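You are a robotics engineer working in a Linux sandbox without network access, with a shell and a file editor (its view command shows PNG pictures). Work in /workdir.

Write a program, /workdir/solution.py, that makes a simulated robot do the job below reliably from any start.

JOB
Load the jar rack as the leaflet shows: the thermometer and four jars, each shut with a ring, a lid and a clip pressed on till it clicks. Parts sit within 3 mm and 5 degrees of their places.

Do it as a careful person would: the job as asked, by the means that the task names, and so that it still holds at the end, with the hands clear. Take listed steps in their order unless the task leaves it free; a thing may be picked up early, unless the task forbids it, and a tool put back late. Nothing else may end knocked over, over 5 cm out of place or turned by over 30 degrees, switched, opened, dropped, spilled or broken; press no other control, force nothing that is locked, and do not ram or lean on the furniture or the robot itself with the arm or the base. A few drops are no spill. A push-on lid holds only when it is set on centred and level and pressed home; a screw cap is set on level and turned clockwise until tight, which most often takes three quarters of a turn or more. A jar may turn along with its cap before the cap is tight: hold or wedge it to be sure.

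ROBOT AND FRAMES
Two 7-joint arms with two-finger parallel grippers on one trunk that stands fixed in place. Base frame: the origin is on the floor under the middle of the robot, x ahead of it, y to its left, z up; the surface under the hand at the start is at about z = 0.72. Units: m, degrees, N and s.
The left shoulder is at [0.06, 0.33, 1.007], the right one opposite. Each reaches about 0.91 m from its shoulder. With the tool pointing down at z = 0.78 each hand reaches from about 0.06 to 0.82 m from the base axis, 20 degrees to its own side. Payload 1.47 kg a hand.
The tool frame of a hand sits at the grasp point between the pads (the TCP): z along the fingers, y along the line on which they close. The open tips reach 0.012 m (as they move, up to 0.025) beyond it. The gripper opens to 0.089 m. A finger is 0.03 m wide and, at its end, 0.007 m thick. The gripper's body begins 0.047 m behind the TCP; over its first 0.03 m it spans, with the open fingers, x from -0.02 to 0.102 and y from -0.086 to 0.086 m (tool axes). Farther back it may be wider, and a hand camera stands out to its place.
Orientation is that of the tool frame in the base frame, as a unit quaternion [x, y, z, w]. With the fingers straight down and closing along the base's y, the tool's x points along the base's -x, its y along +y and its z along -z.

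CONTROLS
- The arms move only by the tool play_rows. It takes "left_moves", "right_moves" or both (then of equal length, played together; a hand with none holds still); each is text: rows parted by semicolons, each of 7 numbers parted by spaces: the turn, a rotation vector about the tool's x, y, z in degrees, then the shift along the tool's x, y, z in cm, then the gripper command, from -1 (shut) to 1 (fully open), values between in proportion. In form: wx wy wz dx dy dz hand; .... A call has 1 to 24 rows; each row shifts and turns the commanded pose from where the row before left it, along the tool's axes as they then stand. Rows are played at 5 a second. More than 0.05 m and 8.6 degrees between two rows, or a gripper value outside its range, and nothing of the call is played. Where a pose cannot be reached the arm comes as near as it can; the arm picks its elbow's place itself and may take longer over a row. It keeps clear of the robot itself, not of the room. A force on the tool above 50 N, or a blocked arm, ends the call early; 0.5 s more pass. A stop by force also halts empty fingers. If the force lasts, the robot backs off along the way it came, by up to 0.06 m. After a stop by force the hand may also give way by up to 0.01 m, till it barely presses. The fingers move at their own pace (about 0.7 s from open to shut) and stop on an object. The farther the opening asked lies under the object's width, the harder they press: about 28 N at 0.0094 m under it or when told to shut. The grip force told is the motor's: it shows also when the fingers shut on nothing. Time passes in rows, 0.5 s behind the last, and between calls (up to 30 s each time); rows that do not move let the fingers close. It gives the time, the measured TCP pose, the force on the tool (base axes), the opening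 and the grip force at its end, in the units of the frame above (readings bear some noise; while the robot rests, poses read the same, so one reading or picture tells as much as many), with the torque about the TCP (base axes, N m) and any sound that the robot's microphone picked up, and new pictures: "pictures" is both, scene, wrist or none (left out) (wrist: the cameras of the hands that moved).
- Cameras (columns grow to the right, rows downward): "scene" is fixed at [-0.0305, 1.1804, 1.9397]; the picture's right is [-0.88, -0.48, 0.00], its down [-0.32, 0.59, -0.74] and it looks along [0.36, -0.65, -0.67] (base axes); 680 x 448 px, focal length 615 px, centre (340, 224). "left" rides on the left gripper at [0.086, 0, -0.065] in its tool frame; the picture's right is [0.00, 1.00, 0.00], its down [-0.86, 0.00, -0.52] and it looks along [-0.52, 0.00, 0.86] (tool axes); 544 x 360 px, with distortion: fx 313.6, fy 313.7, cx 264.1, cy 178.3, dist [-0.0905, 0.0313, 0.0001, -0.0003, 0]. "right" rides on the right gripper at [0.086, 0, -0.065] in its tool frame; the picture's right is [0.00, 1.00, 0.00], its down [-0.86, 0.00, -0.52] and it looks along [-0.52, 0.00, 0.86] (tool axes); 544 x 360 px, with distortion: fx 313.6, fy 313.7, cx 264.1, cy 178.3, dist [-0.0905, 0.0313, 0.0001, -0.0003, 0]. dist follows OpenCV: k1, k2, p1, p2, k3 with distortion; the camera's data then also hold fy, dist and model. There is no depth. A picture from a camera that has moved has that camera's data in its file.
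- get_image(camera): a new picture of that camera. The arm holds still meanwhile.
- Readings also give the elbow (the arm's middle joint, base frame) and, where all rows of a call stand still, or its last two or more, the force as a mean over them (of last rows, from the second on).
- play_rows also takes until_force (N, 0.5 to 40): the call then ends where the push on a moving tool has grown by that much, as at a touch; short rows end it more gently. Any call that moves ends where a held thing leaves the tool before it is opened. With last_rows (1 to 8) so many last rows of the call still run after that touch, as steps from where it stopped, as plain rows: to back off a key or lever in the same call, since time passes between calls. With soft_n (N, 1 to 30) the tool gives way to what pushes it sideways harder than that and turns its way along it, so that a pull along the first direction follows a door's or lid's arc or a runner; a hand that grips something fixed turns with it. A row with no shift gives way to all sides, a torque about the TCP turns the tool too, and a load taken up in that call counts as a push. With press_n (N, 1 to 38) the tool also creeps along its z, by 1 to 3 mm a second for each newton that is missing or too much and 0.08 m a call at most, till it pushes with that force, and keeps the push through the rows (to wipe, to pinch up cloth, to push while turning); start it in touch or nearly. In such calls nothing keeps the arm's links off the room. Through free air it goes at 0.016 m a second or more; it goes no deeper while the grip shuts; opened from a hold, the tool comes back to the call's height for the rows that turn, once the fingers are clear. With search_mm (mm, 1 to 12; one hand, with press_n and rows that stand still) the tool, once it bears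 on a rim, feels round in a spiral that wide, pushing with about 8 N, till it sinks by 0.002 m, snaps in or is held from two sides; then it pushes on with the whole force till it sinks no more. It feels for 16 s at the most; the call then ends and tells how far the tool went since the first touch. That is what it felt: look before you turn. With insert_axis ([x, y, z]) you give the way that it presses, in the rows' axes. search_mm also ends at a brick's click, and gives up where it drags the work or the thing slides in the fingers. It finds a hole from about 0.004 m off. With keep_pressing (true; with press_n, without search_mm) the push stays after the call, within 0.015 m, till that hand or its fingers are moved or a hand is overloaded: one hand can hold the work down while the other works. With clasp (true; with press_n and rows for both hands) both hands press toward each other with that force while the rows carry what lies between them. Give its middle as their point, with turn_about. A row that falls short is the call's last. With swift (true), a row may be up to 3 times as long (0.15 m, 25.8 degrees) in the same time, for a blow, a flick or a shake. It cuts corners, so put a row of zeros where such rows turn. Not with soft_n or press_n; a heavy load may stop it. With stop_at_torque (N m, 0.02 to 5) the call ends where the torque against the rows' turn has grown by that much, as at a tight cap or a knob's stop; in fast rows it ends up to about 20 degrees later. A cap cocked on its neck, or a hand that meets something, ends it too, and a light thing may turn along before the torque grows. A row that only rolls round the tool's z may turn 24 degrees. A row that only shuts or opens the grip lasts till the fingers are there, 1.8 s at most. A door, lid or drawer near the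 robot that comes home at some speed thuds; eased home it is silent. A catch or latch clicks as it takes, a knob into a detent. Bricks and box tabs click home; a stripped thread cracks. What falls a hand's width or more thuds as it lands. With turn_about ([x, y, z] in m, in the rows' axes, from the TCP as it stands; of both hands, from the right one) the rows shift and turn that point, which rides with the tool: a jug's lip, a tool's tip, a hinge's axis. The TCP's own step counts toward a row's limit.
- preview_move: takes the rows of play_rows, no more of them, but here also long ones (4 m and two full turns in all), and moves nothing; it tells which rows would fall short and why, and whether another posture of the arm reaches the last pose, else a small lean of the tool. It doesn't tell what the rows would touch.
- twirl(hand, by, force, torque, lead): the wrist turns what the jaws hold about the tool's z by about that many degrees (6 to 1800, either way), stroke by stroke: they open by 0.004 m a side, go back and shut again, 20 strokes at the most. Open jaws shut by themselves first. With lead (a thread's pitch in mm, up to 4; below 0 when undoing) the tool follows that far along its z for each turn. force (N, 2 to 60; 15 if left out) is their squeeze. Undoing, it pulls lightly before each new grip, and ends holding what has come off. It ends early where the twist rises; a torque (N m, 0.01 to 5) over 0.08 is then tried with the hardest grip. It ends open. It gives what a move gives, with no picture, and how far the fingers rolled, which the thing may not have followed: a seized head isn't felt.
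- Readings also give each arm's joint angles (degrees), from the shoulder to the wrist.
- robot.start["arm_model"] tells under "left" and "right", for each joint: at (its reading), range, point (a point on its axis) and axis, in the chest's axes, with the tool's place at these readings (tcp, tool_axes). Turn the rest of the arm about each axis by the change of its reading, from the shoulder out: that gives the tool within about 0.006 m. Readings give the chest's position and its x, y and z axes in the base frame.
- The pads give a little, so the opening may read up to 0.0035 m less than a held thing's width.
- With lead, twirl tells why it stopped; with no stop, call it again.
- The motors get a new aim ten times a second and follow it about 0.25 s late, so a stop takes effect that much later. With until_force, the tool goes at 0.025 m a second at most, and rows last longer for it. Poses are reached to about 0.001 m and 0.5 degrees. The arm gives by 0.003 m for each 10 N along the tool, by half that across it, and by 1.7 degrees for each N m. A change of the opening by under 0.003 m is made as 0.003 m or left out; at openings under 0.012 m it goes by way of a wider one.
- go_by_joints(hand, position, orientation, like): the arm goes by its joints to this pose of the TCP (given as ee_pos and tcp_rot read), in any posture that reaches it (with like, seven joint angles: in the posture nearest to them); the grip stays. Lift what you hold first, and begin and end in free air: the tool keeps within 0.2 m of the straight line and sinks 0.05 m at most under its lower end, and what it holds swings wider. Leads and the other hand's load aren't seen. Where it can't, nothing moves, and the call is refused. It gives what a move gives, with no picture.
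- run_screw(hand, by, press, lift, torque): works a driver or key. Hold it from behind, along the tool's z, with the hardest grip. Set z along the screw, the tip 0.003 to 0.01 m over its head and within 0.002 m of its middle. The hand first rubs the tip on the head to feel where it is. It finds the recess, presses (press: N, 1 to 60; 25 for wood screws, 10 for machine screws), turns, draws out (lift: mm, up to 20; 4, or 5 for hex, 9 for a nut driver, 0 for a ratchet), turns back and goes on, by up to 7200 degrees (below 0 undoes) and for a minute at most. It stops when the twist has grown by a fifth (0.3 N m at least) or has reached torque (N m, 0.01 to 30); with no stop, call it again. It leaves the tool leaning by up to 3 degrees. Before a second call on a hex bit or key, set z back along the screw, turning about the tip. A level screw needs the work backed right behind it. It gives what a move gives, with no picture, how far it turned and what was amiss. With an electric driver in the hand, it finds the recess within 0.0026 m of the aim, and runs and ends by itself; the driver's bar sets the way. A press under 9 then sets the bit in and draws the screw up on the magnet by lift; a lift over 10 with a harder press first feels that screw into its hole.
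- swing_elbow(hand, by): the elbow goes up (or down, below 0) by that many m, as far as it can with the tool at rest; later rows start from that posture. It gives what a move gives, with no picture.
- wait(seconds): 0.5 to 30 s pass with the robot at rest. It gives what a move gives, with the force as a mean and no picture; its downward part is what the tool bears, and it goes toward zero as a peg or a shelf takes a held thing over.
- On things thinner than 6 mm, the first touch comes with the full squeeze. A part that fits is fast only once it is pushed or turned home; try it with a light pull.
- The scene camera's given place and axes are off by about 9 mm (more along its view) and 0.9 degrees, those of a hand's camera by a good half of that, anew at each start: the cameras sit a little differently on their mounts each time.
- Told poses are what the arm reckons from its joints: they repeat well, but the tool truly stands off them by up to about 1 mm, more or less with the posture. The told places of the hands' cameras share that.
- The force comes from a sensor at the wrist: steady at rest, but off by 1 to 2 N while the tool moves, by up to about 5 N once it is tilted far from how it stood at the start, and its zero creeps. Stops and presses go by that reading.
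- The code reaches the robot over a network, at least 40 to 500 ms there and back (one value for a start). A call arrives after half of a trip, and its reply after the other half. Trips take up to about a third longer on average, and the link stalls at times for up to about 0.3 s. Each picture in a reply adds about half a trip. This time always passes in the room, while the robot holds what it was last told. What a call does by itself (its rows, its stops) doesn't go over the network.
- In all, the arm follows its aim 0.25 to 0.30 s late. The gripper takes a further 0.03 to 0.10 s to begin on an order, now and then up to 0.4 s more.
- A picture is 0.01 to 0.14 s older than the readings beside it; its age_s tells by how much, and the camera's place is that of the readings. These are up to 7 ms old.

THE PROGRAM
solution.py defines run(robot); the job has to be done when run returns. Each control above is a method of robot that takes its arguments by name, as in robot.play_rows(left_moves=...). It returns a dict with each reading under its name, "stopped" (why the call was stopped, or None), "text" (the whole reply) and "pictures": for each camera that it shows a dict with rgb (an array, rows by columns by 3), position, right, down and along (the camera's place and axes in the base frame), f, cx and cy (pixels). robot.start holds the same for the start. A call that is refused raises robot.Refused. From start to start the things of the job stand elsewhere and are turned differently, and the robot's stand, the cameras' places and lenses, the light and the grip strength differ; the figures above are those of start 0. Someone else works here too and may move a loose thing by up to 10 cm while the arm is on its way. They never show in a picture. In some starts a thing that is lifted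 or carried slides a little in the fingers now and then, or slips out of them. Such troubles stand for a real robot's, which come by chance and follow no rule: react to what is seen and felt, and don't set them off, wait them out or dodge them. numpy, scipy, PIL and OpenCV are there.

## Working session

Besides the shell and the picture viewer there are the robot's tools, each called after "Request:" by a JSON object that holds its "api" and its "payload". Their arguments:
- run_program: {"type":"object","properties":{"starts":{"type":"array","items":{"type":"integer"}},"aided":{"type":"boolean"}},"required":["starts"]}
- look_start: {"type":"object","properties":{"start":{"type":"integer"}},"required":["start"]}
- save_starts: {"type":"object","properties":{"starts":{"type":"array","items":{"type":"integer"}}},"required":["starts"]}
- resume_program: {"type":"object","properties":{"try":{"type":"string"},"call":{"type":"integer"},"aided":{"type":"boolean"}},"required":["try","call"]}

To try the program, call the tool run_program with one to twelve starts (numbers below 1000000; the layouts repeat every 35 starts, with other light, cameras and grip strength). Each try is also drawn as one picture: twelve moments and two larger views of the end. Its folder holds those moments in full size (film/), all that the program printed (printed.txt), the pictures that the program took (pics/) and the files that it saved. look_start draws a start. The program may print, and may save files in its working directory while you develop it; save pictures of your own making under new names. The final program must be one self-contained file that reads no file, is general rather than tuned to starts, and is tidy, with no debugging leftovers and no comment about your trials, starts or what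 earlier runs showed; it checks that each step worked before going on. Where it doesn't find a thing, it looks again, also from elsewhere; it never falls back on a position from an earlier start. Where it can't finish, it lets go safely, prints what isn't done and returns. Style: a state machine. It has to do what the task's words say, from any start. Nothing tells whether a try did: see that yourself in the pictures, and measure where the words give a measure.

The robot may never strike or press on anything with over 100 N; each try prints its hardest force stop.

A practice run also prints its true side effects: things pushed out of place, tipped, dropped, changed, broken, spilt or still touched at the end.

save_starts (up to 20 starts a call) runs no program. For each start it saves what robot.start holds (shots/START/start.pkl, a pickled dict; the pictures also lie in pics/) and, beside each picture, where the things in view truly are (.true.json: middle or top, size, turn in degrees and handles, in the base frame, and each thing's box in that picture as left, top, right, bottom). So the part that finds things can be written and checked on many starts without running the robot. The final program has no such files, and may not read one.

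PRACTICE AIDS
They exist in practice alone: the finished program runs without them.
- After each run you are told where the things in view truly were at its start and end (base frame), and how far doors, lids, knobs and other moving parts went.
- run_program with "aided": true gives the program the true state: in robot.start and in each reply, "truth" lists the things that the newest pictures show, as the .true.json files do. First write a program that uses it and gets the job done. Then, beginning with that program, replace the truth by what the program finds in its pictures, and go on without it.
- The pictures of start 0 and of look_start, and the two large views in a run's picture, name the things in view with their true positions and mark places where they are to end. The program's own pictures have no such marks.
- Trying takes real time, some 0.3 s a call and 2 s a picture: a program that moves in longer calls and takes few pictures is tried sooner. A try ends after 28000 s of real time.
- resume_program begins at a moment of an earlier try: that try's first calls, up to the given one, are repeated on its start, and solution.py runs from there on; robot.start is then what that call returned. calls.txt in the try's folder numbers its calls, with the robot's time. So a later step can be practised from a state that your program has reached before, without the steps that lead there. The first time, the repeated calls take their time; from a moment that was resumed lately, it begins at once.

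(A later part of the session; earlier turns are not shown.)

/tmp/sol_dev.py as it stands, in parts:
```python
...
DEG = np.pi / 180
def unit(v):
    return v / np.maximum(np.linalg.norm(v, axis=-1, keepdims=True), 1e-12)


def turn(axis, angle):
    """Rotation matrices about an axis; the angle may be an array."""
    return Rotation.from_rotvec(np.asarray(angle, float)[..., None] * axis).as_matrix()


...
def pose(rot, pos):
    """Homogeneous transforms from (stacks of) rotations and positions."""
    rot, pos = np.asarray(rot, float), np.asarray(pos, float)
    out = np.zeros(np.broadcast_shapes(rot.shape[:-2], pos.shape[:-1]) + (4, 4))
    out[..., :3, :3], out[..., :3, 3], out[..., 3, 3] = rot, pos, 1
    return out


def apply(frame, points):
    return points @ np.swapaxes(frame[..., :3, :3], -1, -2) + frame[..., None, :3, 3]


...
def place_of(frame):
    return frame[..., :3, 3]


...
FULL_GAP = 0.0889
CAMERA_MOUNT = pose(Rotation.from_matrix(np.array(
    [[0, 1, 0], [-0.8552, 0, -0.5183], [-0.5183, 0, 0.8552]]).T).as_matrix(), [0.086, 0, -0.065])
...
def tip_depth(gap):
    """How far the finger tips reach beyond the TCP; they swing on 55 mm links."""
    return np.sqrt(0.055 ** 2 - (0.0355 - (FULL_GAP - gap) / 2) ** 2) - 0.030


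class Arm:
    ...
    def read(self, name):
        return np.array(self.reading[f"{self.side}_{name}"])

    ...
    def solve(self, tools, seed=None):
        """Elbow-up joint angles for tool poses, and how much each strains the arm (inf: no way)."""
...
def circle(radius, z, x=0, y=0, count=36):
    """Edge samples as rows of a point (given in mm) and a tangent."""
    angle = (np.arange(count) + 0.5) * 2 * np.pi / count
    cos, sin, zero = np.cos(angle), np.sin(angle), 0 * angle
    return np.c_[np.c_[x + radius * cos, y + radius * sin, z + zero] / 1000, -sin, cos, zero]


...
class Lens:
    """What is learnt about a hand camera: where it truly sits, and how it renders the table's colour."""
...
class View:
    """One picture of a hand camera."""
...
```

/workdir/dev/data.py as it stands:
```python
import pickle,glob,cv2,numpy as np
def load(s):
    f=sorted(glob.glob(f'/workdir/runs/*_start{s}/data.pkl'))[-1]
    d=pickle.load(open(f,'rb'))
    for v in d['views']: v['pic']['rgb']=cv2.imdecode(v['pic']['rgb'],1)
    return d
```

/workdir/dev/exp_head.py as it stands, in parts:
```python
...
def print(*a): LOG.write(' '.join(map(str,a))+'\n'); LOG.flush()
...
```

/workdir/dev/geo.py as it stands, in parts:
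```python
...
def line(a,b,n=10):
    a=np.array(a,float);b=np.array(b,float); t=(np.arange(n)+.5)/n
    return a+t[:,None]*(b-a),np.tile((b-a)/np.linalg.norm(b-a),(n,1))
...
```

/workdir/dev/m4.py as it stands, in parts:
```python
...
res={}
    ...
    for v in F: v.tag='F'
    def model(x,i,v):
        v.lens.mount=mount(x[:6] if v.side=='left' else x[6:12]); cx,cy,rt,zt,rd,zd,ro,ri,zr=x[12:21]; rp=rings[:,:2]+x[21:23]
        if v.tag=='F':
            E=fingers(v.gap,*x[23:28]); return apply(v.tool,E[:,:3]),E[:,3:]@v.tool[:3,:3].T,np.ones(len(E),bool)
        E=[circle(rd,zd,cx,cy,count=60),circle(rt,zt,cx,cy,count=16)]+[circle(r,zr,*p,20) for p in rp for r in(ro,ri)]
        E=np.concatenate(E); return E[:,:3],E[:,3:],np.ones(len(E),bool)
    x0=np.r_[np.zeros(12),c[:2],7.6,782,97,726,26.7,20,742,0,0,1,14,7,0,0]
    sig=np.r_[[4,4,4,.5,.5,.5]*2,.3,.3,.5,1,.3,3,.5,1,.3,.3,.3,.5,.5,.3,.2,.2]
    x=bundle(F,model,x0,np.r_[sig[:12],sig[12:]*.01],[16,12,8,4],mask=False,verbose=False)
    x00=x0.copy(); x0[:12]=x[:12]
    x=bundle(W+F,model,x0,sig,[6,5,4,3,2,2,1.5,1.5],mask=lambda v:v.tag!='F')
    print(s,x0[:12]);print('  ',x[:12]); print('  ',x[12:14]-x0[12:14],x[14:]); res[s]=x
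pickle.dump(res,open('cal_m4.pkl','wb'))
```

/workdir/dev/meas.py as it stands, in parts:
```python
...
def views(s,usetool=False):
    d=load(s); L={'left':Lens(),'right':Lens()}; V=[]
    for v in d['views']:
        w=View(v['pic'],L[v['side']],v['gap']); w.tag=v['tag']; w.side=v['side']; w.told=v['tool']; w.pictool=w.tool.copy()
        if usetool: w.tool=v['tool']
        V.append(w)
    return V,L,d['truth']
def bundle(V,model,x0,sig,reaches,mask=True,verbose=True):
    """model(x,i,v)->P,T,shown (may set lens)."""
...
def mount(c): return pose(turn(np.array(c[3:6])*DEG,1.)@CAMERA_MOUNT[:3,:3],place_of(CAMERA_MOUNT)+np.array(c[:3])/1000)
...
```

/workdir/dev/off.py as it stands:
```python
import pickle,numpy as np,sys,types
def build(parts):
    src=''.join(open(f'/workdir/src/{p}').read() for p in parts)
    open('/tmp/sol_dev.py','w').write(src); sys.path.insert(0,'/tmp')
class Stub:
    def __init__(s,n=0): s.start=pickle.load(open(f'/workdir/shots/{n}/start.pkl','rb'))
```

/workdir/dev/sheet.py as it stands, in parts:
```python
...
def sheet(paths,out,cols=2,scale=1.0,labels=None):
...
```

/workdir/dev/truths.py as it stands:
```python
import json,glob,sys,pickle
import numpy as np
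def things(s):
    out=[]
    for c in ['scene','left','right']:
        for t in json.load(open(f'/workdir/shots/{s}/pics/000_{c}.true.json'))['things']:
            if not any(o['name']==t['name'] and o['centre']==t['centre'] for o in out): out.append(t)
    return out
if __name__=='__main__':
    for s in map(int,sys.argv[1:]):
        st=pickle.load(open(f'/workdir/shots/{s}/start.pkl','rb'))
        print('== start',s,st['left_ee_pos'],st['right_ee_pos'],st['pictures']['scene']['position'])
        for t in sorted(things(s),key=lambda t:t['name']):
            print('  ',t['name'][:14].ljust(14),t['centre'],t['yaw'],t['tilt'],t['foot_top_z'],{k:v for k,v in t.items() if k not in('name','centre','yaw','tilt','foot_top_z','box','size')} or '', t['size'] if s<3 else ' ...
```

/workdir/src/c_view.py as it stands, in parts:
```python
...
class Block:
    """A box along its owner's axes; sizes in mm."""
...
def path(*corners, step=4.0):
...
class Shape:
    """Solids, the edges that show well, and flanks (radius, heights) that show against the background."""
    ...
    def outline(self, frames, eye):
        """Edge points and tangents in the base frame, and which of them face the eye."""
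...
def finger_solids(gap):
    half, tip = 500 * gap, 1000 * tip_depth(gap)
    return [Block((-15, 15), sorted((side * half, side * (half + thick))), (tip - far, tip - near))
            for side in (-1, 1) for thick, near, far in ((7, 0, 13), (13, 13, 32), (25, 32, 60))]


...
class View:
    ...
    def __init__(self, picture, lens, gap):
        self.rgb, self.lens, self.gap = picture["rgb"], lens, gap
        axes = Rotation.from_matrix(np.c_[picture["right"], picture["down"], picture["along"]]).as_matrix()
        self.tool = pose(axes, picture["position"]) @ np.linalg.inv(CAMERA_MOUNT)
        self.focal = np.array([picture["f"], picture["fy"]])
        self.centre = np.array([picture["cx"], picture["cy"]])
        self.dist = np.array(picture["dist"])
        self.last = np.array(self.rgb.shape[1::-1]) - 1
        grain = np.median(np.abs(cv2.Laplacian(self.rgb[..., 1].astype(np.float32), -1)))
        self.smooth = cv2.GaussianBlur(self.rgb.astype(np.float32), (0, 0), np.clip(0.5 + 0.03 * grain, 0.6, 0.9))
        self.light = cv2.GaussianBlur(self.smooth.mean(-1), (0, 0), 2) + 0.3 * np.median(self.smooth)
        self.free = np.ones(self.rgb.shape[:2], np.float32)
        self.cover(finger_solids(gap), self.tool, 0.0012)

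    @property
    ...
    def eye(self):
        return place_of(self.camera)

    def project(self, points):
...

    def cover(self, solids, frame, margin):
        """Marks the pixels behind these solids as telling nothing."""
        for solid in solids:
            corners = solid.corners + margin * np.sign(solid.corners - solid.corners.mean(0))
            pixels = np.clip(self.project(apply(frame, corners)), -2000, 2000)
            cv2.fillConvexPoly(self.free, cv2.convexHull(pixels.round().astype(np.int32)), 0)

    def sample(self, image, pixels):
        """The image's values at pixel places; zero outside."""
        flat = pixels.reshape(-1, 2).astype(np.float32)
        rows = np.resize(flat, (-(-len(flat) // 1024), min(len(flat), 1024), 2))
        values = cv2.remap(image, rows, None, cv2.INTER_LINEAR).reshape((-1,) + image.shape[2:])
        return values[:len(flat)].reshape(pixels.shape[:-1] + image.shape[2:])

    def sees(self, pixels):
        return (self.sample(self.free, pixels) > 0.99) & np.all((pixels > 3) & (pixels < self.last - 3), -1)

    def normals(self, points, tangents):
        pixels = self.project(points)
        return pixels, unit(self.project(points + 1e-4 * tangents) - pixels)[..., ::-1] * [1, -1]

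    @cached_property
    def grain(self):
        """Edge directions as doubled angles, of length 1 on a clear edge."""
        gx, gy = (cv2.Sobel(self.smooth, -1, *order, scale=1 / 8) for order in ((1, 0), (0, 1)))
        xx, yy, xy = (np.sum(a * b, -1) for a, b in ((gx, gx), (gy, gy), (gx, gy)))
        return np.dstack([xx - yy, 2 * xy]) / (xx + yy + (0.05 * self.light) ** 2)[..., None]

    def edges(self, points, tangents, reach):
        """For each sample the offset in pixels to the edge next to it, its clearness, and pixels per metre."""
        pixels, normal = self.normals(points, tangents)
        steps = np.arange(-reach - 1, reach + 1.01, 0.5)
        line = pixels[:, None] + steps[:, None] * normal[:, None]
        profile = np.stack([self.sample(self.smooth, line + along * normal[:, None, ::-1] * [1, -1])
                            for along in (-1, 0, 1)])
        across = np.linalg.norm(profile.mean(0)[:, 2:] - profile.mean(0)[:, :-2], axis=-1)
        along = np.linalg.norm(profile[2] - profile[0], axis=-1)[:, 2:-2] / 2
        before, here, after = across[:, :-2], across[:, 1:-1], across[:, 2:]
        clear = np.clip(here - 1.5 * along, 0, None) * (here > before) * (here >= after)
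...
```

```bash
cd /workdir && cat >> src/c_view.py <<'E'


# ---------------------------------------------------------------- fitting shapes to pictures

def agreement(shape, frames, views, blur=1.0):
    """For each of many poses, how well the pictures' edges run along the shape's outline."""
    total, count = np.zeros(len(frames)), np.zeros(len(frames))
    for view in views:
        grain = cv2.GaussianBlur(view.grain, (0, 0), blur)
        for first in range(0, len(frames), 1000):
            part = slice(first, first + 1000)
            points, tangents, shown = shape.outline(frames[part], view.eye)
            pixels, normal = view.normals(points, tangents)
            shown &= view.sees(pixels)
            doubled = np.stack([normal[..., 0] ** 2 - normal[..., 1] ** 2, 2 * normal[..., 0] * normal[..., 1]], -1)
            total[part] += np.sum(np.sum(view.sample(grain, pixels) * doubled, -1) * shown, -1)
            count[part] += shown.sum(-1)
    return total / (count + 0.2 * count.max() + 1)


def sightings(shape, frame, view, reach, everywhere=False):
    """The shape's visible edge samples, with offset, clearness and slope of the edges found there."""
    points, tangents, shown = shape.outline(frame, view.eye)
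    pixels = view.project(points)
    shown &= view.inside(pixels) if everywhere else view.sees(pixels)
    if not shown.any():
        return np.zeros((0, 3)), np.zeros(0), np.zeros(0), np.zeros((0, 3))
    return points[shown], *view.edges(points[shown], tangents[shown], reach)


def leverage(points, slope, pivot):
    """How edge offsets answer to a shift along, and a turn about, the pivot's axes."""
    return np.c_[slope @ pivot[:3, :3], np.cross(points - place_of(pivot), slope) @ pivot[:3, :3]]


def motion(step):
    return pose(turn(step[3:], 1.0), step[:3])


def robust_step(rows, offsets, clear, spread, moved, reach):
    """The step that explains the offsets best, given each unknown's spread and how far it has moved."""
    rows, step = rows * spread, np.zeros(len(spread))
    for _ in range(5):
        weight = clear / (1 + ((offsets - rows @ step) / max(0.35, reach / 3)) ** 2) / 0.7 ** 2
        step = np.linalg.solve((rows.T * weight) @ rows + np.eye(len(spread)),
                               (rows.T * weight) @ offsets - moved / spread)
    return step * spread


def settle(shape, frame, views, spread, axes=np.eye(3), reaches=(4, 3, 2, 2, 1.5)):
    """Pulls a pose onto the pictures' edges. Returns it, the share of its edges found, and their count."""
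    moved = np.zeros(6)
    for reach in reaches:
        points, offsets, clear, slope = map(np.concatenate, zip(*(
            sightings(shape, frame, view, reach) for view in views)))
        pivot = pose(axes, place_of(frame))
        rows = leverage(points, slope, pivot)
        step = robust_step(rows, offsets, clear, spread, moved, reach)
        frame, moved = pivot @ motion(step) @ np.linalg.inv(pivot) @ frame, moved + step
    found = clear * np.exp(-((offsets - rows @ step) / 0.8) ** 2)
    return frame, found.sum() / (len(found) + 5), len(found)


def grid(*axes):
    return np.stack(np.meshgrid(*axes, indexing="ij"), -1).reshape(-1, len(axes))


def around(reach, step):
    count = round(reach / step)
    return np.arange(-count, count + 1) * step


def finger_shape(gap, dims=(1.3, 14.6, 7.1, 0.5)):
    a, b, c, d = dims
    half, tip, edges = 500 * gap, 1000 * tip_depth(gap), []
    for side in (-1, 1):
        pad, back = side * half, side * (half + c)
        edges += [path((-11, pad, tip - a), (11, pad, tip - a), step=2),
                  path((-b, pad, tip - 4), (-b, pad, tip - 26), step=2),
                  path((15, back, tip - 1), (15, back, tip - 11), step=1.5),
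                  path((15, side * (half + 3), tip - d), (15, side * (half + 6), tip - d), step=0.75)]
    return Shape([Block((0, 1), (0, 1), (-900, -899))], edges)
E
python - <<'E'
s=open('/workdir/src/c_view.py').read()
s=s.replace("""    def sees(self, pixels):
        return (self.sample(self.free, pixels) > 0.99) & np.all((pixels > 3) & (pixels < self.last - 3), -1)
""","""    def inside(self, pixels):
        return np.all((pixels > 3) & (pixels < self.last - 3), -1)

    def sees(self, pixels):
        return (self.sample(self.free, pixels) > 0.99) & self.inside(pixels)
""")
s=s.replace("""        self.free = np.ones(self.rgb.shape[:2], np.float32)
        self.cover(finger_solids(gap), self.tool, 0.0012)
""","")
s=s.replace("""    def cover(self, solids, frame, margin):
        \"\"\"Marks the pixels behind these solids as telling nothing.\"\"\"
        for solid in solids:
            corners = solid.corners + margin * np.sign(solid.corners - solid.corners.mean(0))
            pixels = np.clip(self.project(apply(frame, corners)), -2000, 2000)
            cv2.fillConvexPoly(self.free, cv2.convexHull(pixels.round().astype(np.int32)), 0)
""","""    @cached_property
    def free(self):
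        \"\"\"The pixels that the hand's own fingers leave free.\"\"\"
        free = np.ones(self.rgb.shape[:2], np.float32)
        for solid in finger_solids(self.gap):
            corners = solid.corners + 0.001 * np.sign(solid.corners - solid.corners.mean(0))
            pixels = np.clip(self.project(apply(self.tool, corners)), -2000, 2000)
            cv2.fillConvexPoly(free, cv2.convexHull(pixels.round().astype(np.int32)), 0)
        return free
""")
open('/workdir/src/c_view.py','w').write(s)
E
cd dev; python - <<'E'
s=open('m4.py').read()
s=s.replace("""    x=bundle(F,model,x0,np.r_[sig[:12],sig[12:]*.01],[16,12,8,4],mask=False,verbose=False)
""","""    x=x0.copy()
    for k,side in enumerate(('left','right')):
        L[side].mount=mount(np.zeros(6)); G=grid(around(.018,.0015),around(.012,.0015),around(.018,.0015)); sc=0
        for v in F:
            if v.side==side: v.free=np.ones((360,544),np.float32); sc=sc+agreement(finger_shape(v.gap),v.tool@pose(np.eye(3),-G),[v],2)
        x[6*k:6*k+3]=G[sc.argmax()]*1000
""").replace("[4,4,4,.5,.5,.5]*2","[6,6,6,.7,.7,.7]*2").replace("print(s,x0[:12]);print('  ',x[:12]); print('  ',x[12:14]-x0[12:14],x[14:])","print(s,x[:12],x[[15,17,20]],x[23:])").replace("lambda v:v.tag!='F')","lambda v:v.tag!='F',verbose=False)").replace("782,97,726,26.7,20,742,0,0,1,14,7,0,0","780,97,728.5,27,20.8,742,0,0,1.3,14.6,7.1,0.5,0").replace("[6,5,4,3,2,2,1.5,1.5]","[8,6,5,4,3,2,2,1.5,1.5]")
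s=s.replace("    def model(x,i,v):\n","    def model(x,i,v):\n        if i==0 and 0: pass\n")
s=s.replace("    x00=x0.copy(); x0[:12]=x[:12]\n","    x0[:12]=x[:12]; model(x0,0,V[0]); model(x0,0,V[-1])\n")
s+="\nprint(np.median(list(res.values()),0)[14:],np.std(list(res.values()),0)[14:],sep='\\n')\n"
open('m4.py','w').write(s)
E
time python m4.py 35 36 42 47 55 60 59 65 43 46 52 53 57 66 39
```

```text
35 [ 2.54  0.63  2.98 -0.14  0.73  0.06 -1.9   1.84 -1.09 -0.09 -0.19 -0.36] [779.07 728.15 741.14] [ 0.79 14.94  7.35  1.23  0.13]
36 [ 7.08  1.1  -0.77 -0.3   0.37 -0.02  1.46  1.78 -1.5  -0.53 -0.19 -0.03] [778.89 727.83 741.1 ] [ 1.26 14.82  7.18  1.12 -0.05]
42 [ 6.68  3.27 -8.1   0.03  0.21  0.32 -1.6  -1.26  3.41 -0.37 -0.02  0.03] [779.83 728.47 741.48] [ 1.89 14.96  7.08  1.66 -0.01]
47 [-6.55 -1.37  3.71  0.29 -0.19  0.12 -5.33 -2.5   4.59  0.1  -0.27 -0.26] [779.52 728.03 741.29] [ 1.11 14.54  7.    1.34 -0.04]
55 [ 1.11  0.38 -2.65 -0.02 -0.15 -0.   -7.29  0.31  9.34  0.76  0.04 -0.72] [778.85 727.97 741.12] [ 1.53 14.96  7.08  0.75  0.15]
60 [-14.36  -0.86  15.61  -0.24  -0.18   0.1    4.07  -2.99 -11.46  -0.4   -0.21   0.64] [779.75 729.17 741.94] [ 2.01 13.98  7.38  1.4  -0.02]
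59 [ 0.79 -2.07  3.31 -0.24  0.1  -0.41 -5.49 -0.12  8.25 -0.24 -0.36  0.6 ] [779.37 728.25 741.7 ] [ 1.04 14.57  7.46  0.99  0.09]
65 [  0.69  -0.91 -15.62  -0.19   0.08  -0.08   1.62  -2.35  -3.91   0.81  -0.15  -0.63] [778.43 727.48 740.56] [ 1.23 14.8   7.16  1.14 -0.03]
43 [ 2.36 -5.87  4.56 -0.14  0.22 -0.25 -1.09  1.83 -7.82 -0.27 -0.25  0.2 ] [779.57 728.59 741.57] [ 1.29 14.97  7.33  1.68  0.15]
46 [ 1.77  1.12  1.86  0.08  0.03  0.17 -0.88 -2.25  0.3   0.3   0.06  0.01] [777.78 727.47 739.96] [ 1.02 14.64  7.22  1.3   0.06]
52 [ 3.94 -1.32 -0.85 -0.24  0.16 -0.11  2.42 -0.45 -4.33  0.32 -0.34  0.14] [778.8  728.26 740.84] [ 1.26 14.45  7.11  1.43  0.03]
53 [-4.08  0.19  2.87 -0.19 -0.14 -0.07 -1.89 -0.36  4.66 -0.08 -0.69  0.59] [779.77 728.5  741.09] [ 1.25 14.96  7.12  1.76  0.06]
57 [-5.    0.48  2.42 -0.76  0.24 -0.25 -0.56  5.01 -9.2   0.11 -0.07  0.52] [778.22 727.66 741.82] [ 1.37 14.75  7.2   0.46  0.03]
66 [ 6.57  1.47  2.85  0.59 -0.07  0.48  4.53  1.92  0.11  0.11  0.44 -0.75] [780.01 729.13 741.4 ] [ 1.19 15.13  7.33  1.75  0.29]
39 [-2.82  1.88  2.39  0.01 -0.01  0.19 -2.6   1.87 -1.82 -0.52  0.23  0.37] [779.55 728.61 741.68] [ 1.16 15.13  7.23  1.74  0.08]
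[  7.61 779.37  96.96 728.25  27.11  20.75 741.29   0.14  -0.05   1.25  14.82   7.2    1.34   0.06]
[0.1  0.63 0.13 0.5  0.05 0.92 0.5  0.33 0.5  0.31 0.29 0.13 0.37 0.09]
real	0m59.239s
user	1m12.672s
sys	0m0.398s
```

```bash
cd /workdir/dev && cat >> meas.py <<'E'
def calibrated(s):
    V,L,T=views(s); x=pickle.load(open('/workdir/dev/cal_m4.pkl','rb'))[s]; L['left'].mount=mount(x[:6]); L['right'].mount=mount(x[6:12]); return V,L,T
def rect(v,o,ex,ey,rx,ry,k=8,g=10,gamma=.8):
    a,b=np.meshgrid(np.arange(rx[0]*k,rx[1]*k)/k,np.arange(ry[0]*k,ry[1]*k)/k); u=v.project(o+(a[...,None]*ex+b[...,None]*ey)/1000).astype(np.float32)
    im=cv2.remap((255*(v.rgb[...,::-1]/255.)**gamma).astype(np.uint8),u[...,0],u[...,1],cv2.INTER_CUBIC); ov=im.copy()
    for t in range(-600,600,g):
        x=int((t-rx[0])*k); y=int((t-ry[0])*k); cv2.line(ov,(x,0),(x,9999),(0,255,0),1); cv2.line(ov,(0,y),(9999,y),(0,255,0),1)
    im=cv2.addWeighted(im,.6,ov,.4,0)
    for t in range(-600,600,g):
        x=int((t-rx[0])*k); y=int((t-ry[0])*k); cv2.putText(im,str(t),(x+2,30),0,.4,(255,0,0)); cv2.putText(im,str(t),(2,y-2),0,.4,(255,0,0))
    return im
def best(V,c,key):
    W=[v for v in V if np.all(v.sees(v.project(c+np.array([[0,0,0],[.03,0,0],[-.03,0,0],[0,.03,0],[0,-.03,0]]))))]
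    return min(W,key=lambda v:key(np.linalg.norm(v.eye-c),unit(v.eye-c)[2]))
E
cat > m5.py <<'E'
from meas import *
ims=[]
V,L,T=calibrated(36); t=[t for t in T if 'cherry' in t['name'] and t['tilt']>45][0]; print(t); c=np.array(t['centre']); d=turn(Z,(t['yaw']+90)*DEG)@X
ims.append(rect(V[8],c,np.cross(d,Z),-d,(-36,36),(-48,48),6))
D=pickle.load(open('geo4.pkl','rb')); x=np.load('cal4.npy'); print([(i,d['tag']) for i,d in enumerate(D) if d['tag'] not in('rack','finger')])
LL={'left':Lens(),'right':Lens()}
for h,cc in(('right',x[:6]),('left',x[6:12])): LL[h].mount=pose(CAMERA_MOUNT[:3,:3]@turn(cc[3:],1.),place_of(CAMERA_MOUNT)+cc[:3])
W=[View(d['pic'],LL[d['h']],FULL_GAP) for d in D]
from truths import things
for t in things(4):
    c=np.array(t['centre'])
    if 'lid' in t['name'] and abs(c[1]+.222)<.002 or 'therm' in t['name'] or 'cherry' in t['name'] and abs(c[0]-.622)+abs(c[1]-.23)<.002 or 'rubber' in t['name'] and c[1]<.14 or 'rack' in t['name']:
        v=best(W,c,lambda r,z:r+.5*z); e=unit((v.eye-c)*[1,1,0]); print(t['name'],c,np.linalg.norm(v.eye-c),unit(v.eye-c))
        if 'therm' in t['name']: ims.append(rect(v,c*[1,1,0]+[0,0,.72],np.cross(Z,e),-Z,(-36,36),(-165,20),3.2))
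        elif 'rack' in t['name']: ims.append(rect(v,c*[1,1,0]+[0,0,.72],np.cross(Z,e),-Z,(-50,50),(-80,50),4.4))
        else: ims.append(rect(v,c*[1,1,0]+[0,0,.729],np.cross(Z,e),-Z,(-36,36),(-100,-4) if 'cherry' in t['name'] else (-50,46),6))
sheet(ims,'../out/a.png',3)
E
python m5.py
```

```text
{'name': 'cherry jar', 'centre': [0.815, 0.33, 0.746], 'size': [0.054, 0.054, 0.08], 'yaw': -76.0, 'tilt': 87, 'foot_top_z': [0.713, 0.779]}
[(6, 'lid'), (7, 'lid'), (8, 'lid'), (9, 'lid'), (10, 'clip'), (11, 'clip'), (12, 'clip'), (13, 'clip'), (14, 'clip'), (19, 'ring'), (20, 'ring'), (21, 'ring'), (22, 'jar'), (23, 'jar'), (24, 'jar'), (25, 'thermo'), (26, 'thermo')]
jar rack [ 0.65 -0.04  0.75] 0.21450064296966406 [-0.72  0.01  0.7 ]
cherry jar [0.62 0.23 0.77] 0.2625830716267111 [-0.97 -0.11  0.22]
glass jar lid [ 0.67 -0.22  0.74] 0.3471117717931504 [-0.67 -0.69  0.29]
rubber sealing ring [0.54 0.14 0.74] 0.3269424666544772 [0.11 0.68 0.72]
preserving thermometer [0.69 0.14 0.8 ] 0.2410082446939668 [-0.82 -0.37  0.44]
```

View /workdir/out/a.png

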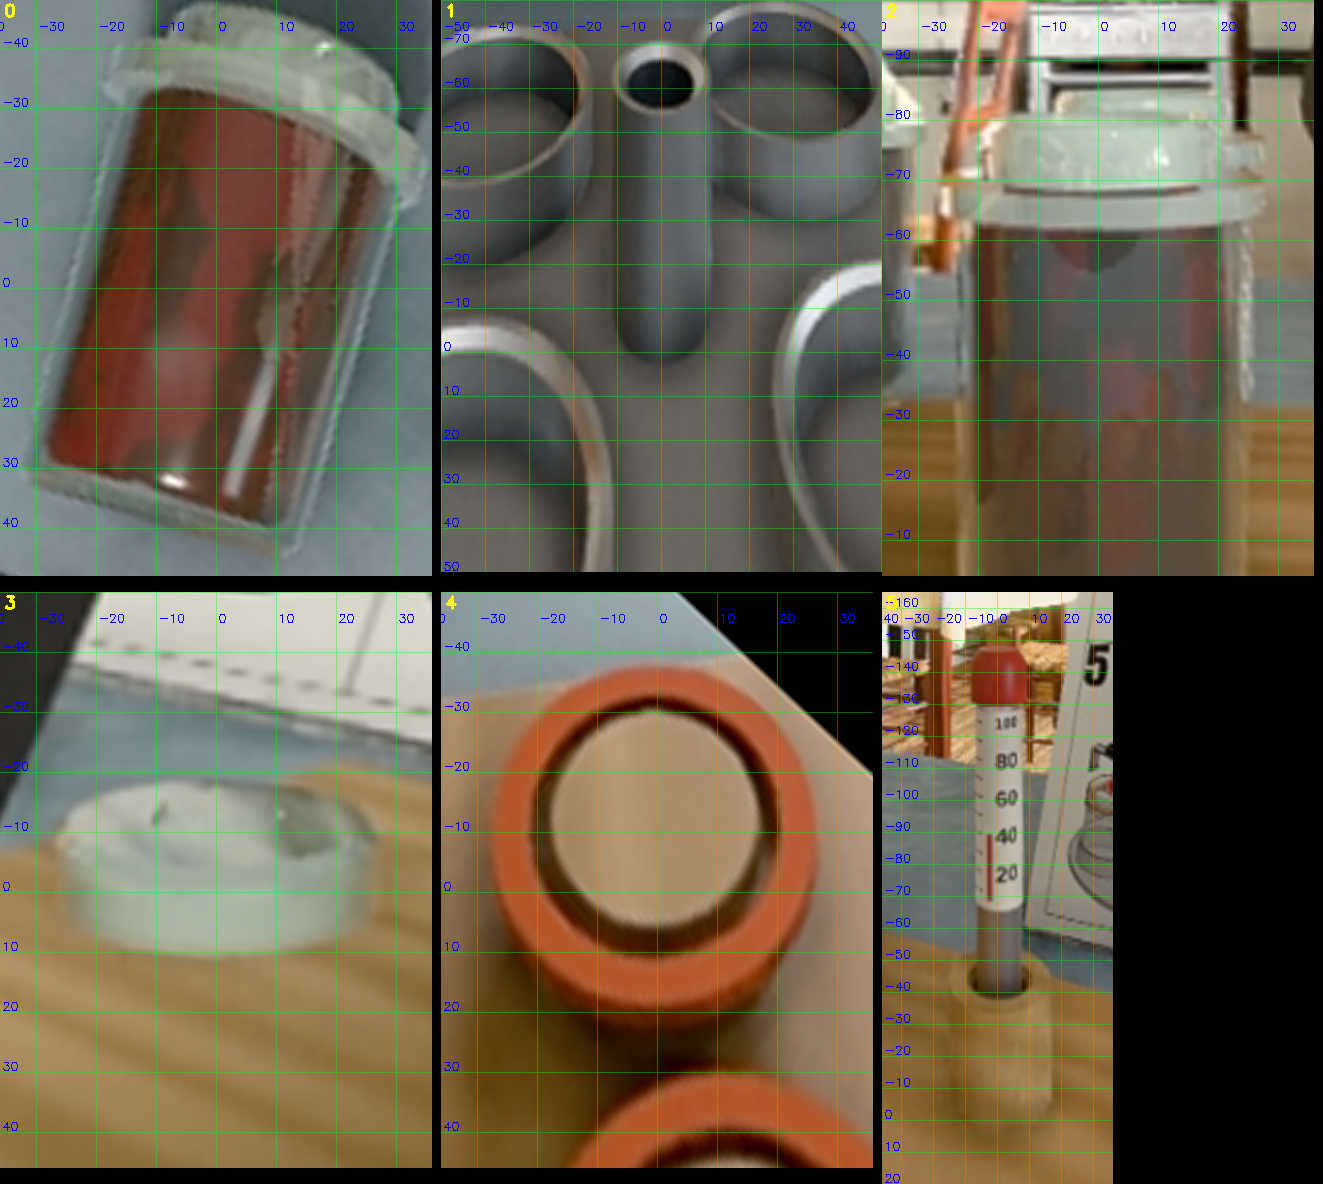

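```bash
cd /workdir/dev && cat > m6.py <<'E'
from meas import *
S=[35,36,42,47,55,59,43,52,53,39]
spec={'cherry':(np.arange(12,31,.33),np.arange(55,86,.5)),'lid':(np.arange(5,31,.33),np.arange(-4,22,.5)),'rack':(np.arange(20,33,.33),np.arange(2,38,.5)),'rubber':(np.arange(14,31,.33),np.arange(5,20,.5)),'therm':(np.arange(3,20,.33),np.arange(110,160,1))}
acc={k:np.zeros((2,2,len(z),len(r))) for k,(r,z) in spec.items()}
for s in S:
    V,L,T=calibrated(s)
    for t in T:
        for k,(R,H) in spec.items():
            if k not in t['name'] or (k=='cherry' and 'lid' in t['name']) or t['tilt']>1: continue
            c=np.array(t['centre']); c[2]=0.729
            if k=='lid' and t['foot_top_z'][0]<.728: continue
            C=[c] if k!='rack' else [c*[1,1,0]+[0,0,.72]+turn(Z,t['yaw']*DEG)@[.043*i,.043*j,0] for i in(-1,1) for j in(-1,1)]
            for c in C:
              for v in V:
                if np.linalg.norm(v.eye-c)>(.36 if k!='therm' else .45) or not v.sees(v.project(c[None]))[0]: continue
                a=np.arange(24)*np.pi/12; e=np.c_[np.cos(a),np.sin(a),0*a]; tt=np.cross(Z,e)
                P=c+R[None,:,None,None]/1000*e+H[:,None,None,None]/1000*Z; u,n=v.normals(P,tt)
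                g=np.linalg.norm(v.sample(v.smooth,u+.5*n)-v.sample(v.smooth,u-.5*n),axis=-1)/(v.sample(v.light,u)+1); g=np.sqrt(g); ok=v.sees(u)
                near=e@unit((v.eye-c)*[1,1,0])>0
                for j,m in enumerate((near,~near)): acc[k][0,j]+=(g*ok)[...,m].sum(-1); acc[k][1,j]+=ok[...,m].sum(-1)
ims=[];lab=[]
for j in(0,1):
  for k,(R,H) in spec.items():
    m=acc[k][0,j]/acc[k][1,j]; pk=np.argwhere((m==ndimage.maximum_filter(m,5))&(m>np.percentile(m,60)))
    print(k,'near' if j==0 else 'far',[(round(R[b],1),float(H[a]),round(m[a,b],2)) for a,b in pk].__repr__().replace('np.float64',''))
    ims.append(cv2.applyColorMap(cv2.resize(((m-m.min())/np.ptp(m)*255).astype(np.uint8)[::-1],(300,330)),cv2.COLORMAP_JET)); lab.append(f'{k} r{R[0]:.0f}-{R[-1]:.0f} z{H[0]:.0f}-{H[-1]:.0f}')
sheet(ims,'../out/a.png',5,1,lab)
print({t['name']:(t['size'],t['foot_top_z']) for t in T})
E
python m6.py
```

```text
cherry near [((27.2), 64.5, (0.43)), ((19.6), 69.5, (0.3)), ((27.2), 69.5, (0.39)), ((19.9), 74.5, (0.29)), ((16.3), 78.0, (0.67))]
lid near [((26.8), -0.5, (0.34)), ((27.1), 10.0, (0.36)), ((10.9), 12.5, (0.22)), ((9.0), 15.5, (0.23))]
rack near [((26.9), 2.5, (0.36)), ((25.3), 22.5, (0.44)), ((26.6), 27.5, (0.45))]
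rubber near [((17.3), 7.0, (0.54)), ((27.2), 11.5, (0.56)), ((20.6), 12.5, (0.57)), ((17.3), 13.0, (0.63)), ((20.3), 19.0, (0.54))]
therm near [((10.6), 110.0, (0.22)), ((14.6), 110.0, (0.19)), ((8.6), 121.0, (0.56)), ((5.6), 137.0, (0.3)), ((14.6), 137.0, (0.24)), ((8.3), 143.0, (0.31)), ((12.9), 146.0, (0.2)), ((6.0), 147.0, (0.23)), ((6.0), 152.0, (0.24)), ((6.0), 156.0, (0.24)), ((8.6), 158.0, (0.25)), ((14.2), 158.0, (0.19))]
cherry far [((19.3), 55.5, (0.32)), ((26.8), 70.0, (0.45)), ((16.6), 75.0, (0.65)), ((20.2), 75.0, (0.33)), ((18.9), 80.0, (0.32))]
lid far [((10.9), 9.5, (0.19)), ((26.1), 11.5, (0.37)), ((9.3), 14.0, (0.2))]
rack far [((26.6), 5.0, (0.36)), ((25.9), 7.0, (0.36)), ((28.2), 20.5, (0.4)), ((24.9), 26.5, (0.41)), ((27.3), 28.5, (0.43))]
rubber far [((21.6), 7.0, (0.57)), ((20.9), 11.5, (0.6)), ((26.9), 12.5, (0.45)), ((17.3), 13.0, (0.66))]
therm far [((8.6), 132.0, (0.45)), ((6.6), 141.0, (0.38)), ((5.6), 148.0, (0.38)), ((19.8), 150.0, (0.22)), ((17.5), 159.0, (0.2)), ((19.8), 159.0, (0.23))]
{'jar rack': ([0.194, 0.194, 0.062], [0.72, 0.782]), 'cherry jar': ([0.054, 0.054, 0.08], [0.729, 0.809]), 'rubber sealing ring': ([0.054, 0.054, 0.003], [0.739, 0.742]), 'glass jar lid': ([0.054, 0.054, 0.016], [0.729, 0.745]), 'preserving thermometer': ([0.018, 0.018, 0.138], [0.729, 0.867]), 'spring clip': ([0.061, 0.012, 0.042], [0.72, 0.745])}
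```

View /workdir/out/a.png

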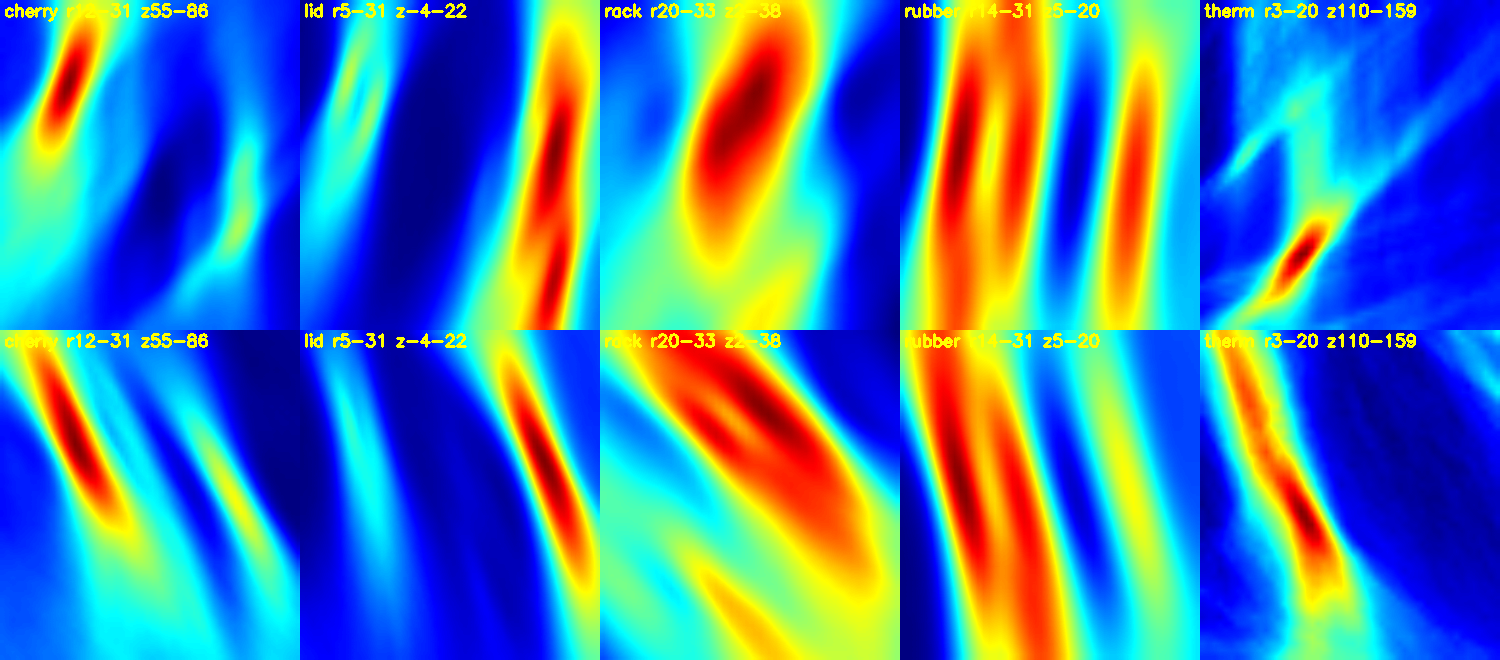

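```bash
cd /workdir/dev && cat > m7.py <<'E'
from meas import *
ims=[]
def near(V,c,n=0):
    W=[v for v in V if np.all(v.sees(v.project(c+np.array([[0,0,0],[.03,0,0],[-.03,0,0],[0,.03,0],[0,-.03,0]]))))]
    return sorted(W,key=lambda v:np.linalg.norm(v.eye-c)-.3*unit(v.eye-c)[2])[n]
V,L,T=calibrated(42); c=np.array([0.653, 0.202, 0.741]); d=turn(Z,77*DEG)@X
ims.append(rect(near(V,c),c,d,np.cross(d,Z),(-38,38),(-30,30),8,5))
V,L,T=calibrated(55); c=np.array([0.55, -0.295, 0.774])
ims.append(rect(near(V,c),c,Y,X,(-38,38),(-30,30),8,5))
ims.append(rect(V[12],np.array([.6,-.2,.729]),-Y,-X,(-150,190),(-190,140),1.8,20))
ims.append(rect(V[12],np.array([.6,-.2,.762]),-Y,-X,(-150,190),(-190,140),1.8,20))
ims.append(rect(V[1],np.array([.6,.3,.729]),-Y,-X,(-190,150),(-190,140),1.8,20))
ims.append(cv2.resize(V[2].rgb[...,::-1],None,fx=1.12,fy=1.12))
sheet(ims,'../out/a.png',3)
E
python m7.py
```

```text
(no output)
```

View /workdir/out/a.png

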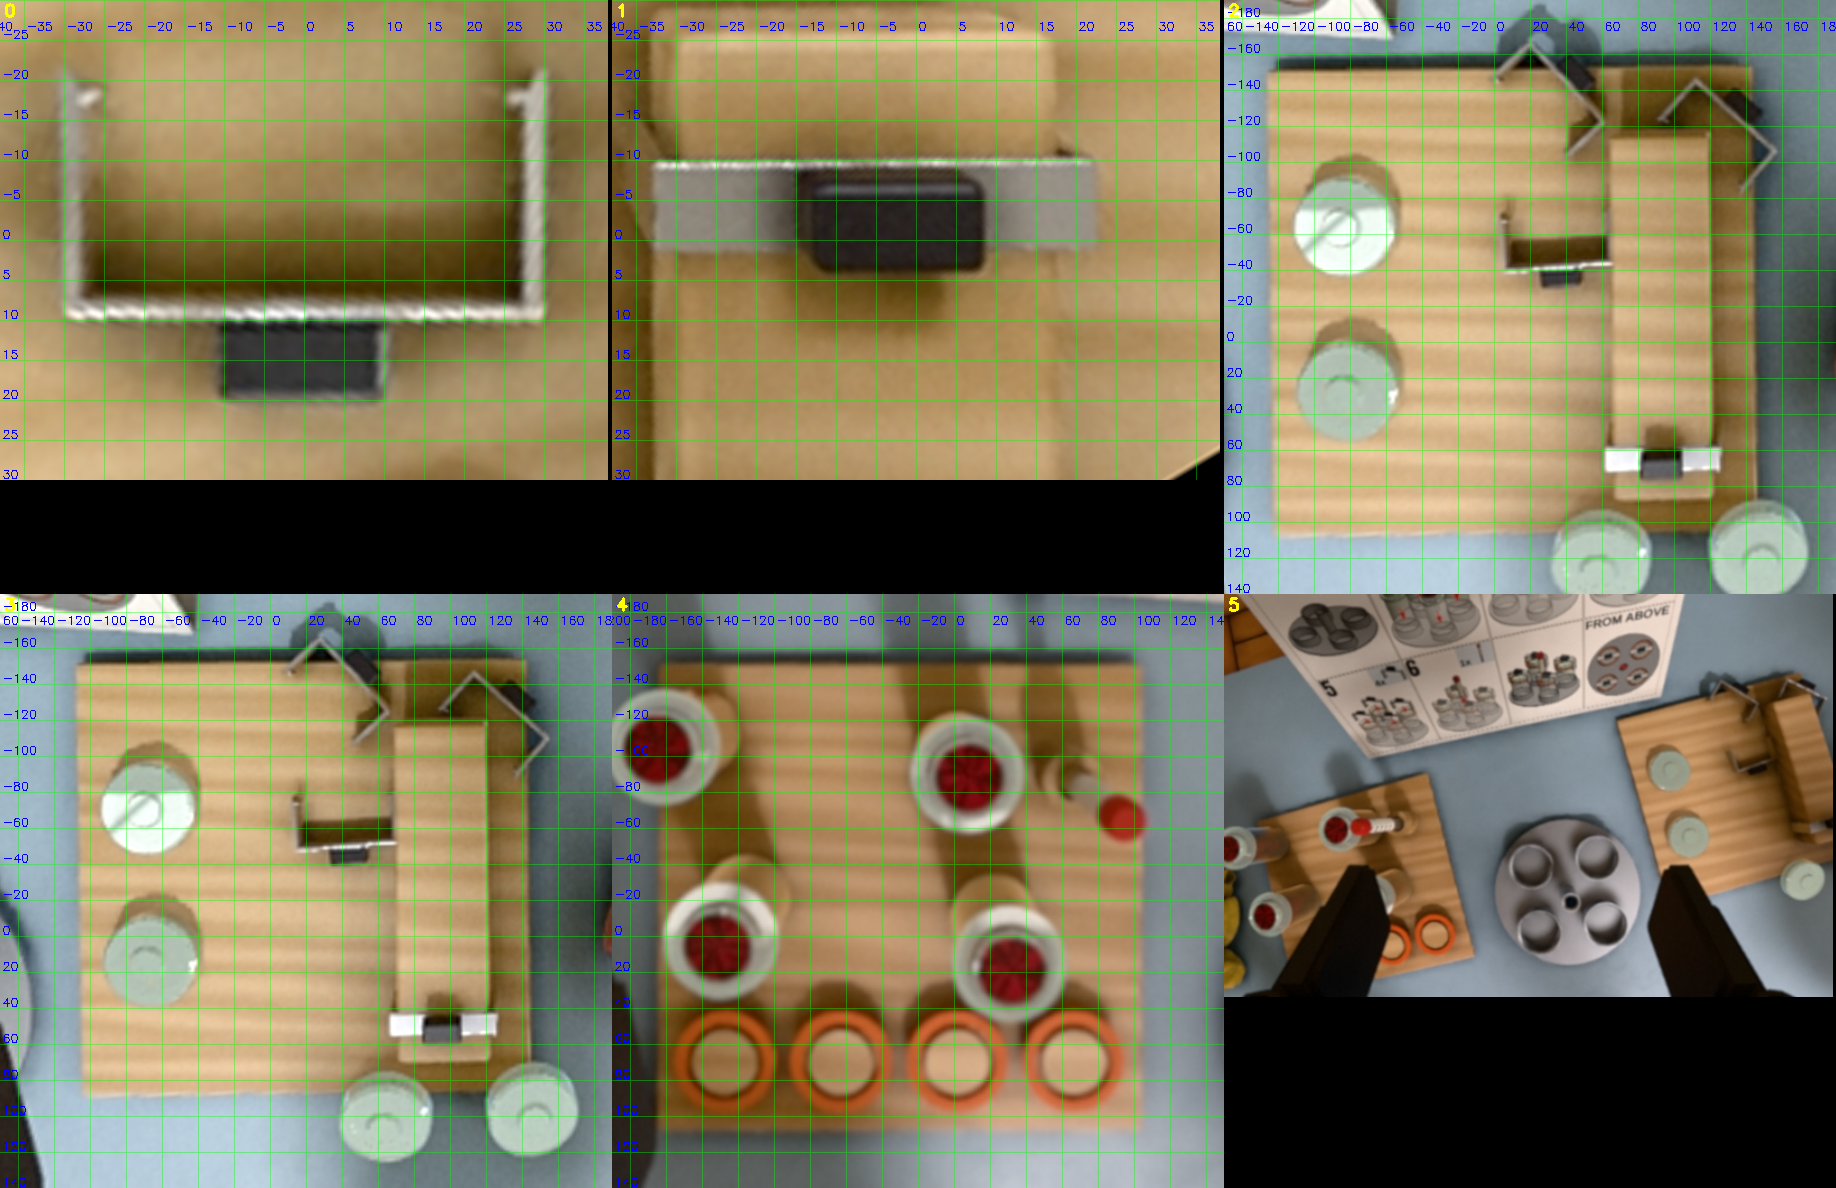

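```bash
cd /workdir/dev && cat > m8.py <<'E'
from meas import *
def leaf(w,d,h,D,z0):
    return np.concatenate([path((d,w,h),(0,w,z0),(0,-w,z0),(d,-w,h),(d,w,h),step=10)])
ims=[]
for s,x0,y0,yaw in((36,.785,.06,0),(55,.785,.06,0),(42,.515,-.06,180)):
    V,L,T=calibrated(s)
    def model(x,i,v):
        E=leaf(*x[3:8]); F=pose(turn(Z,x[2]*DEG),[x[0]/1000,x[1]/1000,.72]); return apply(F,E[:,:3]),E[:,3:]@F[:3,:3].T,np.ones(len(E),bool)
    x=np.array([x0*1000,y0*1000,yaw,190,90,260,200,2.])
    x=bundle(V,model,x,[10,10,3,10,20,20,1,3],[20,16,12,10,8,6,4,3,2,2]); print(x)
    for i in ((1,2,9) if s!=42 else (0,2,8)):
        im=V[i].rgb[...,::-1].copy()
        for p in V[i].project(model(x,i,V[i])[0]):
            if np.abs(p).max()<3000: cv2.circle(im,tuple(p.round().astype(int)),2,(0,255,0),-1)
        ims.append(im)
ims[3]=cv2.resize(cv2.imread('/workdir/shots/36/pics/000_scene.png')[90:330,120:483],(544,360),interpolation=cv2.INTER_CUBIC)
ims[4]=cv2.resize(cv2.imread('/workdir/shots/7/pics/000_scene.png')[90:330,120:483],(544,360),interpolation=cv2.INTER_CUBIC)
sheet(ims,'../out/a.png',3)
E
python m8.py
```

```text
  n 709 of 805 mad 0.50
[785.23  60.67  -0.13 200.72 119.8  245.26 200.     2.71]
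  n 654 of 728 mad 0.63
[781.25  61.53  -3.59 204.61 120.65 244.84 200.     2.2 ]
  n 323 of 357 mad 0.28
[503.27 -65.19 179.12 184.08 133.47 234.84 200.     4.31]
```

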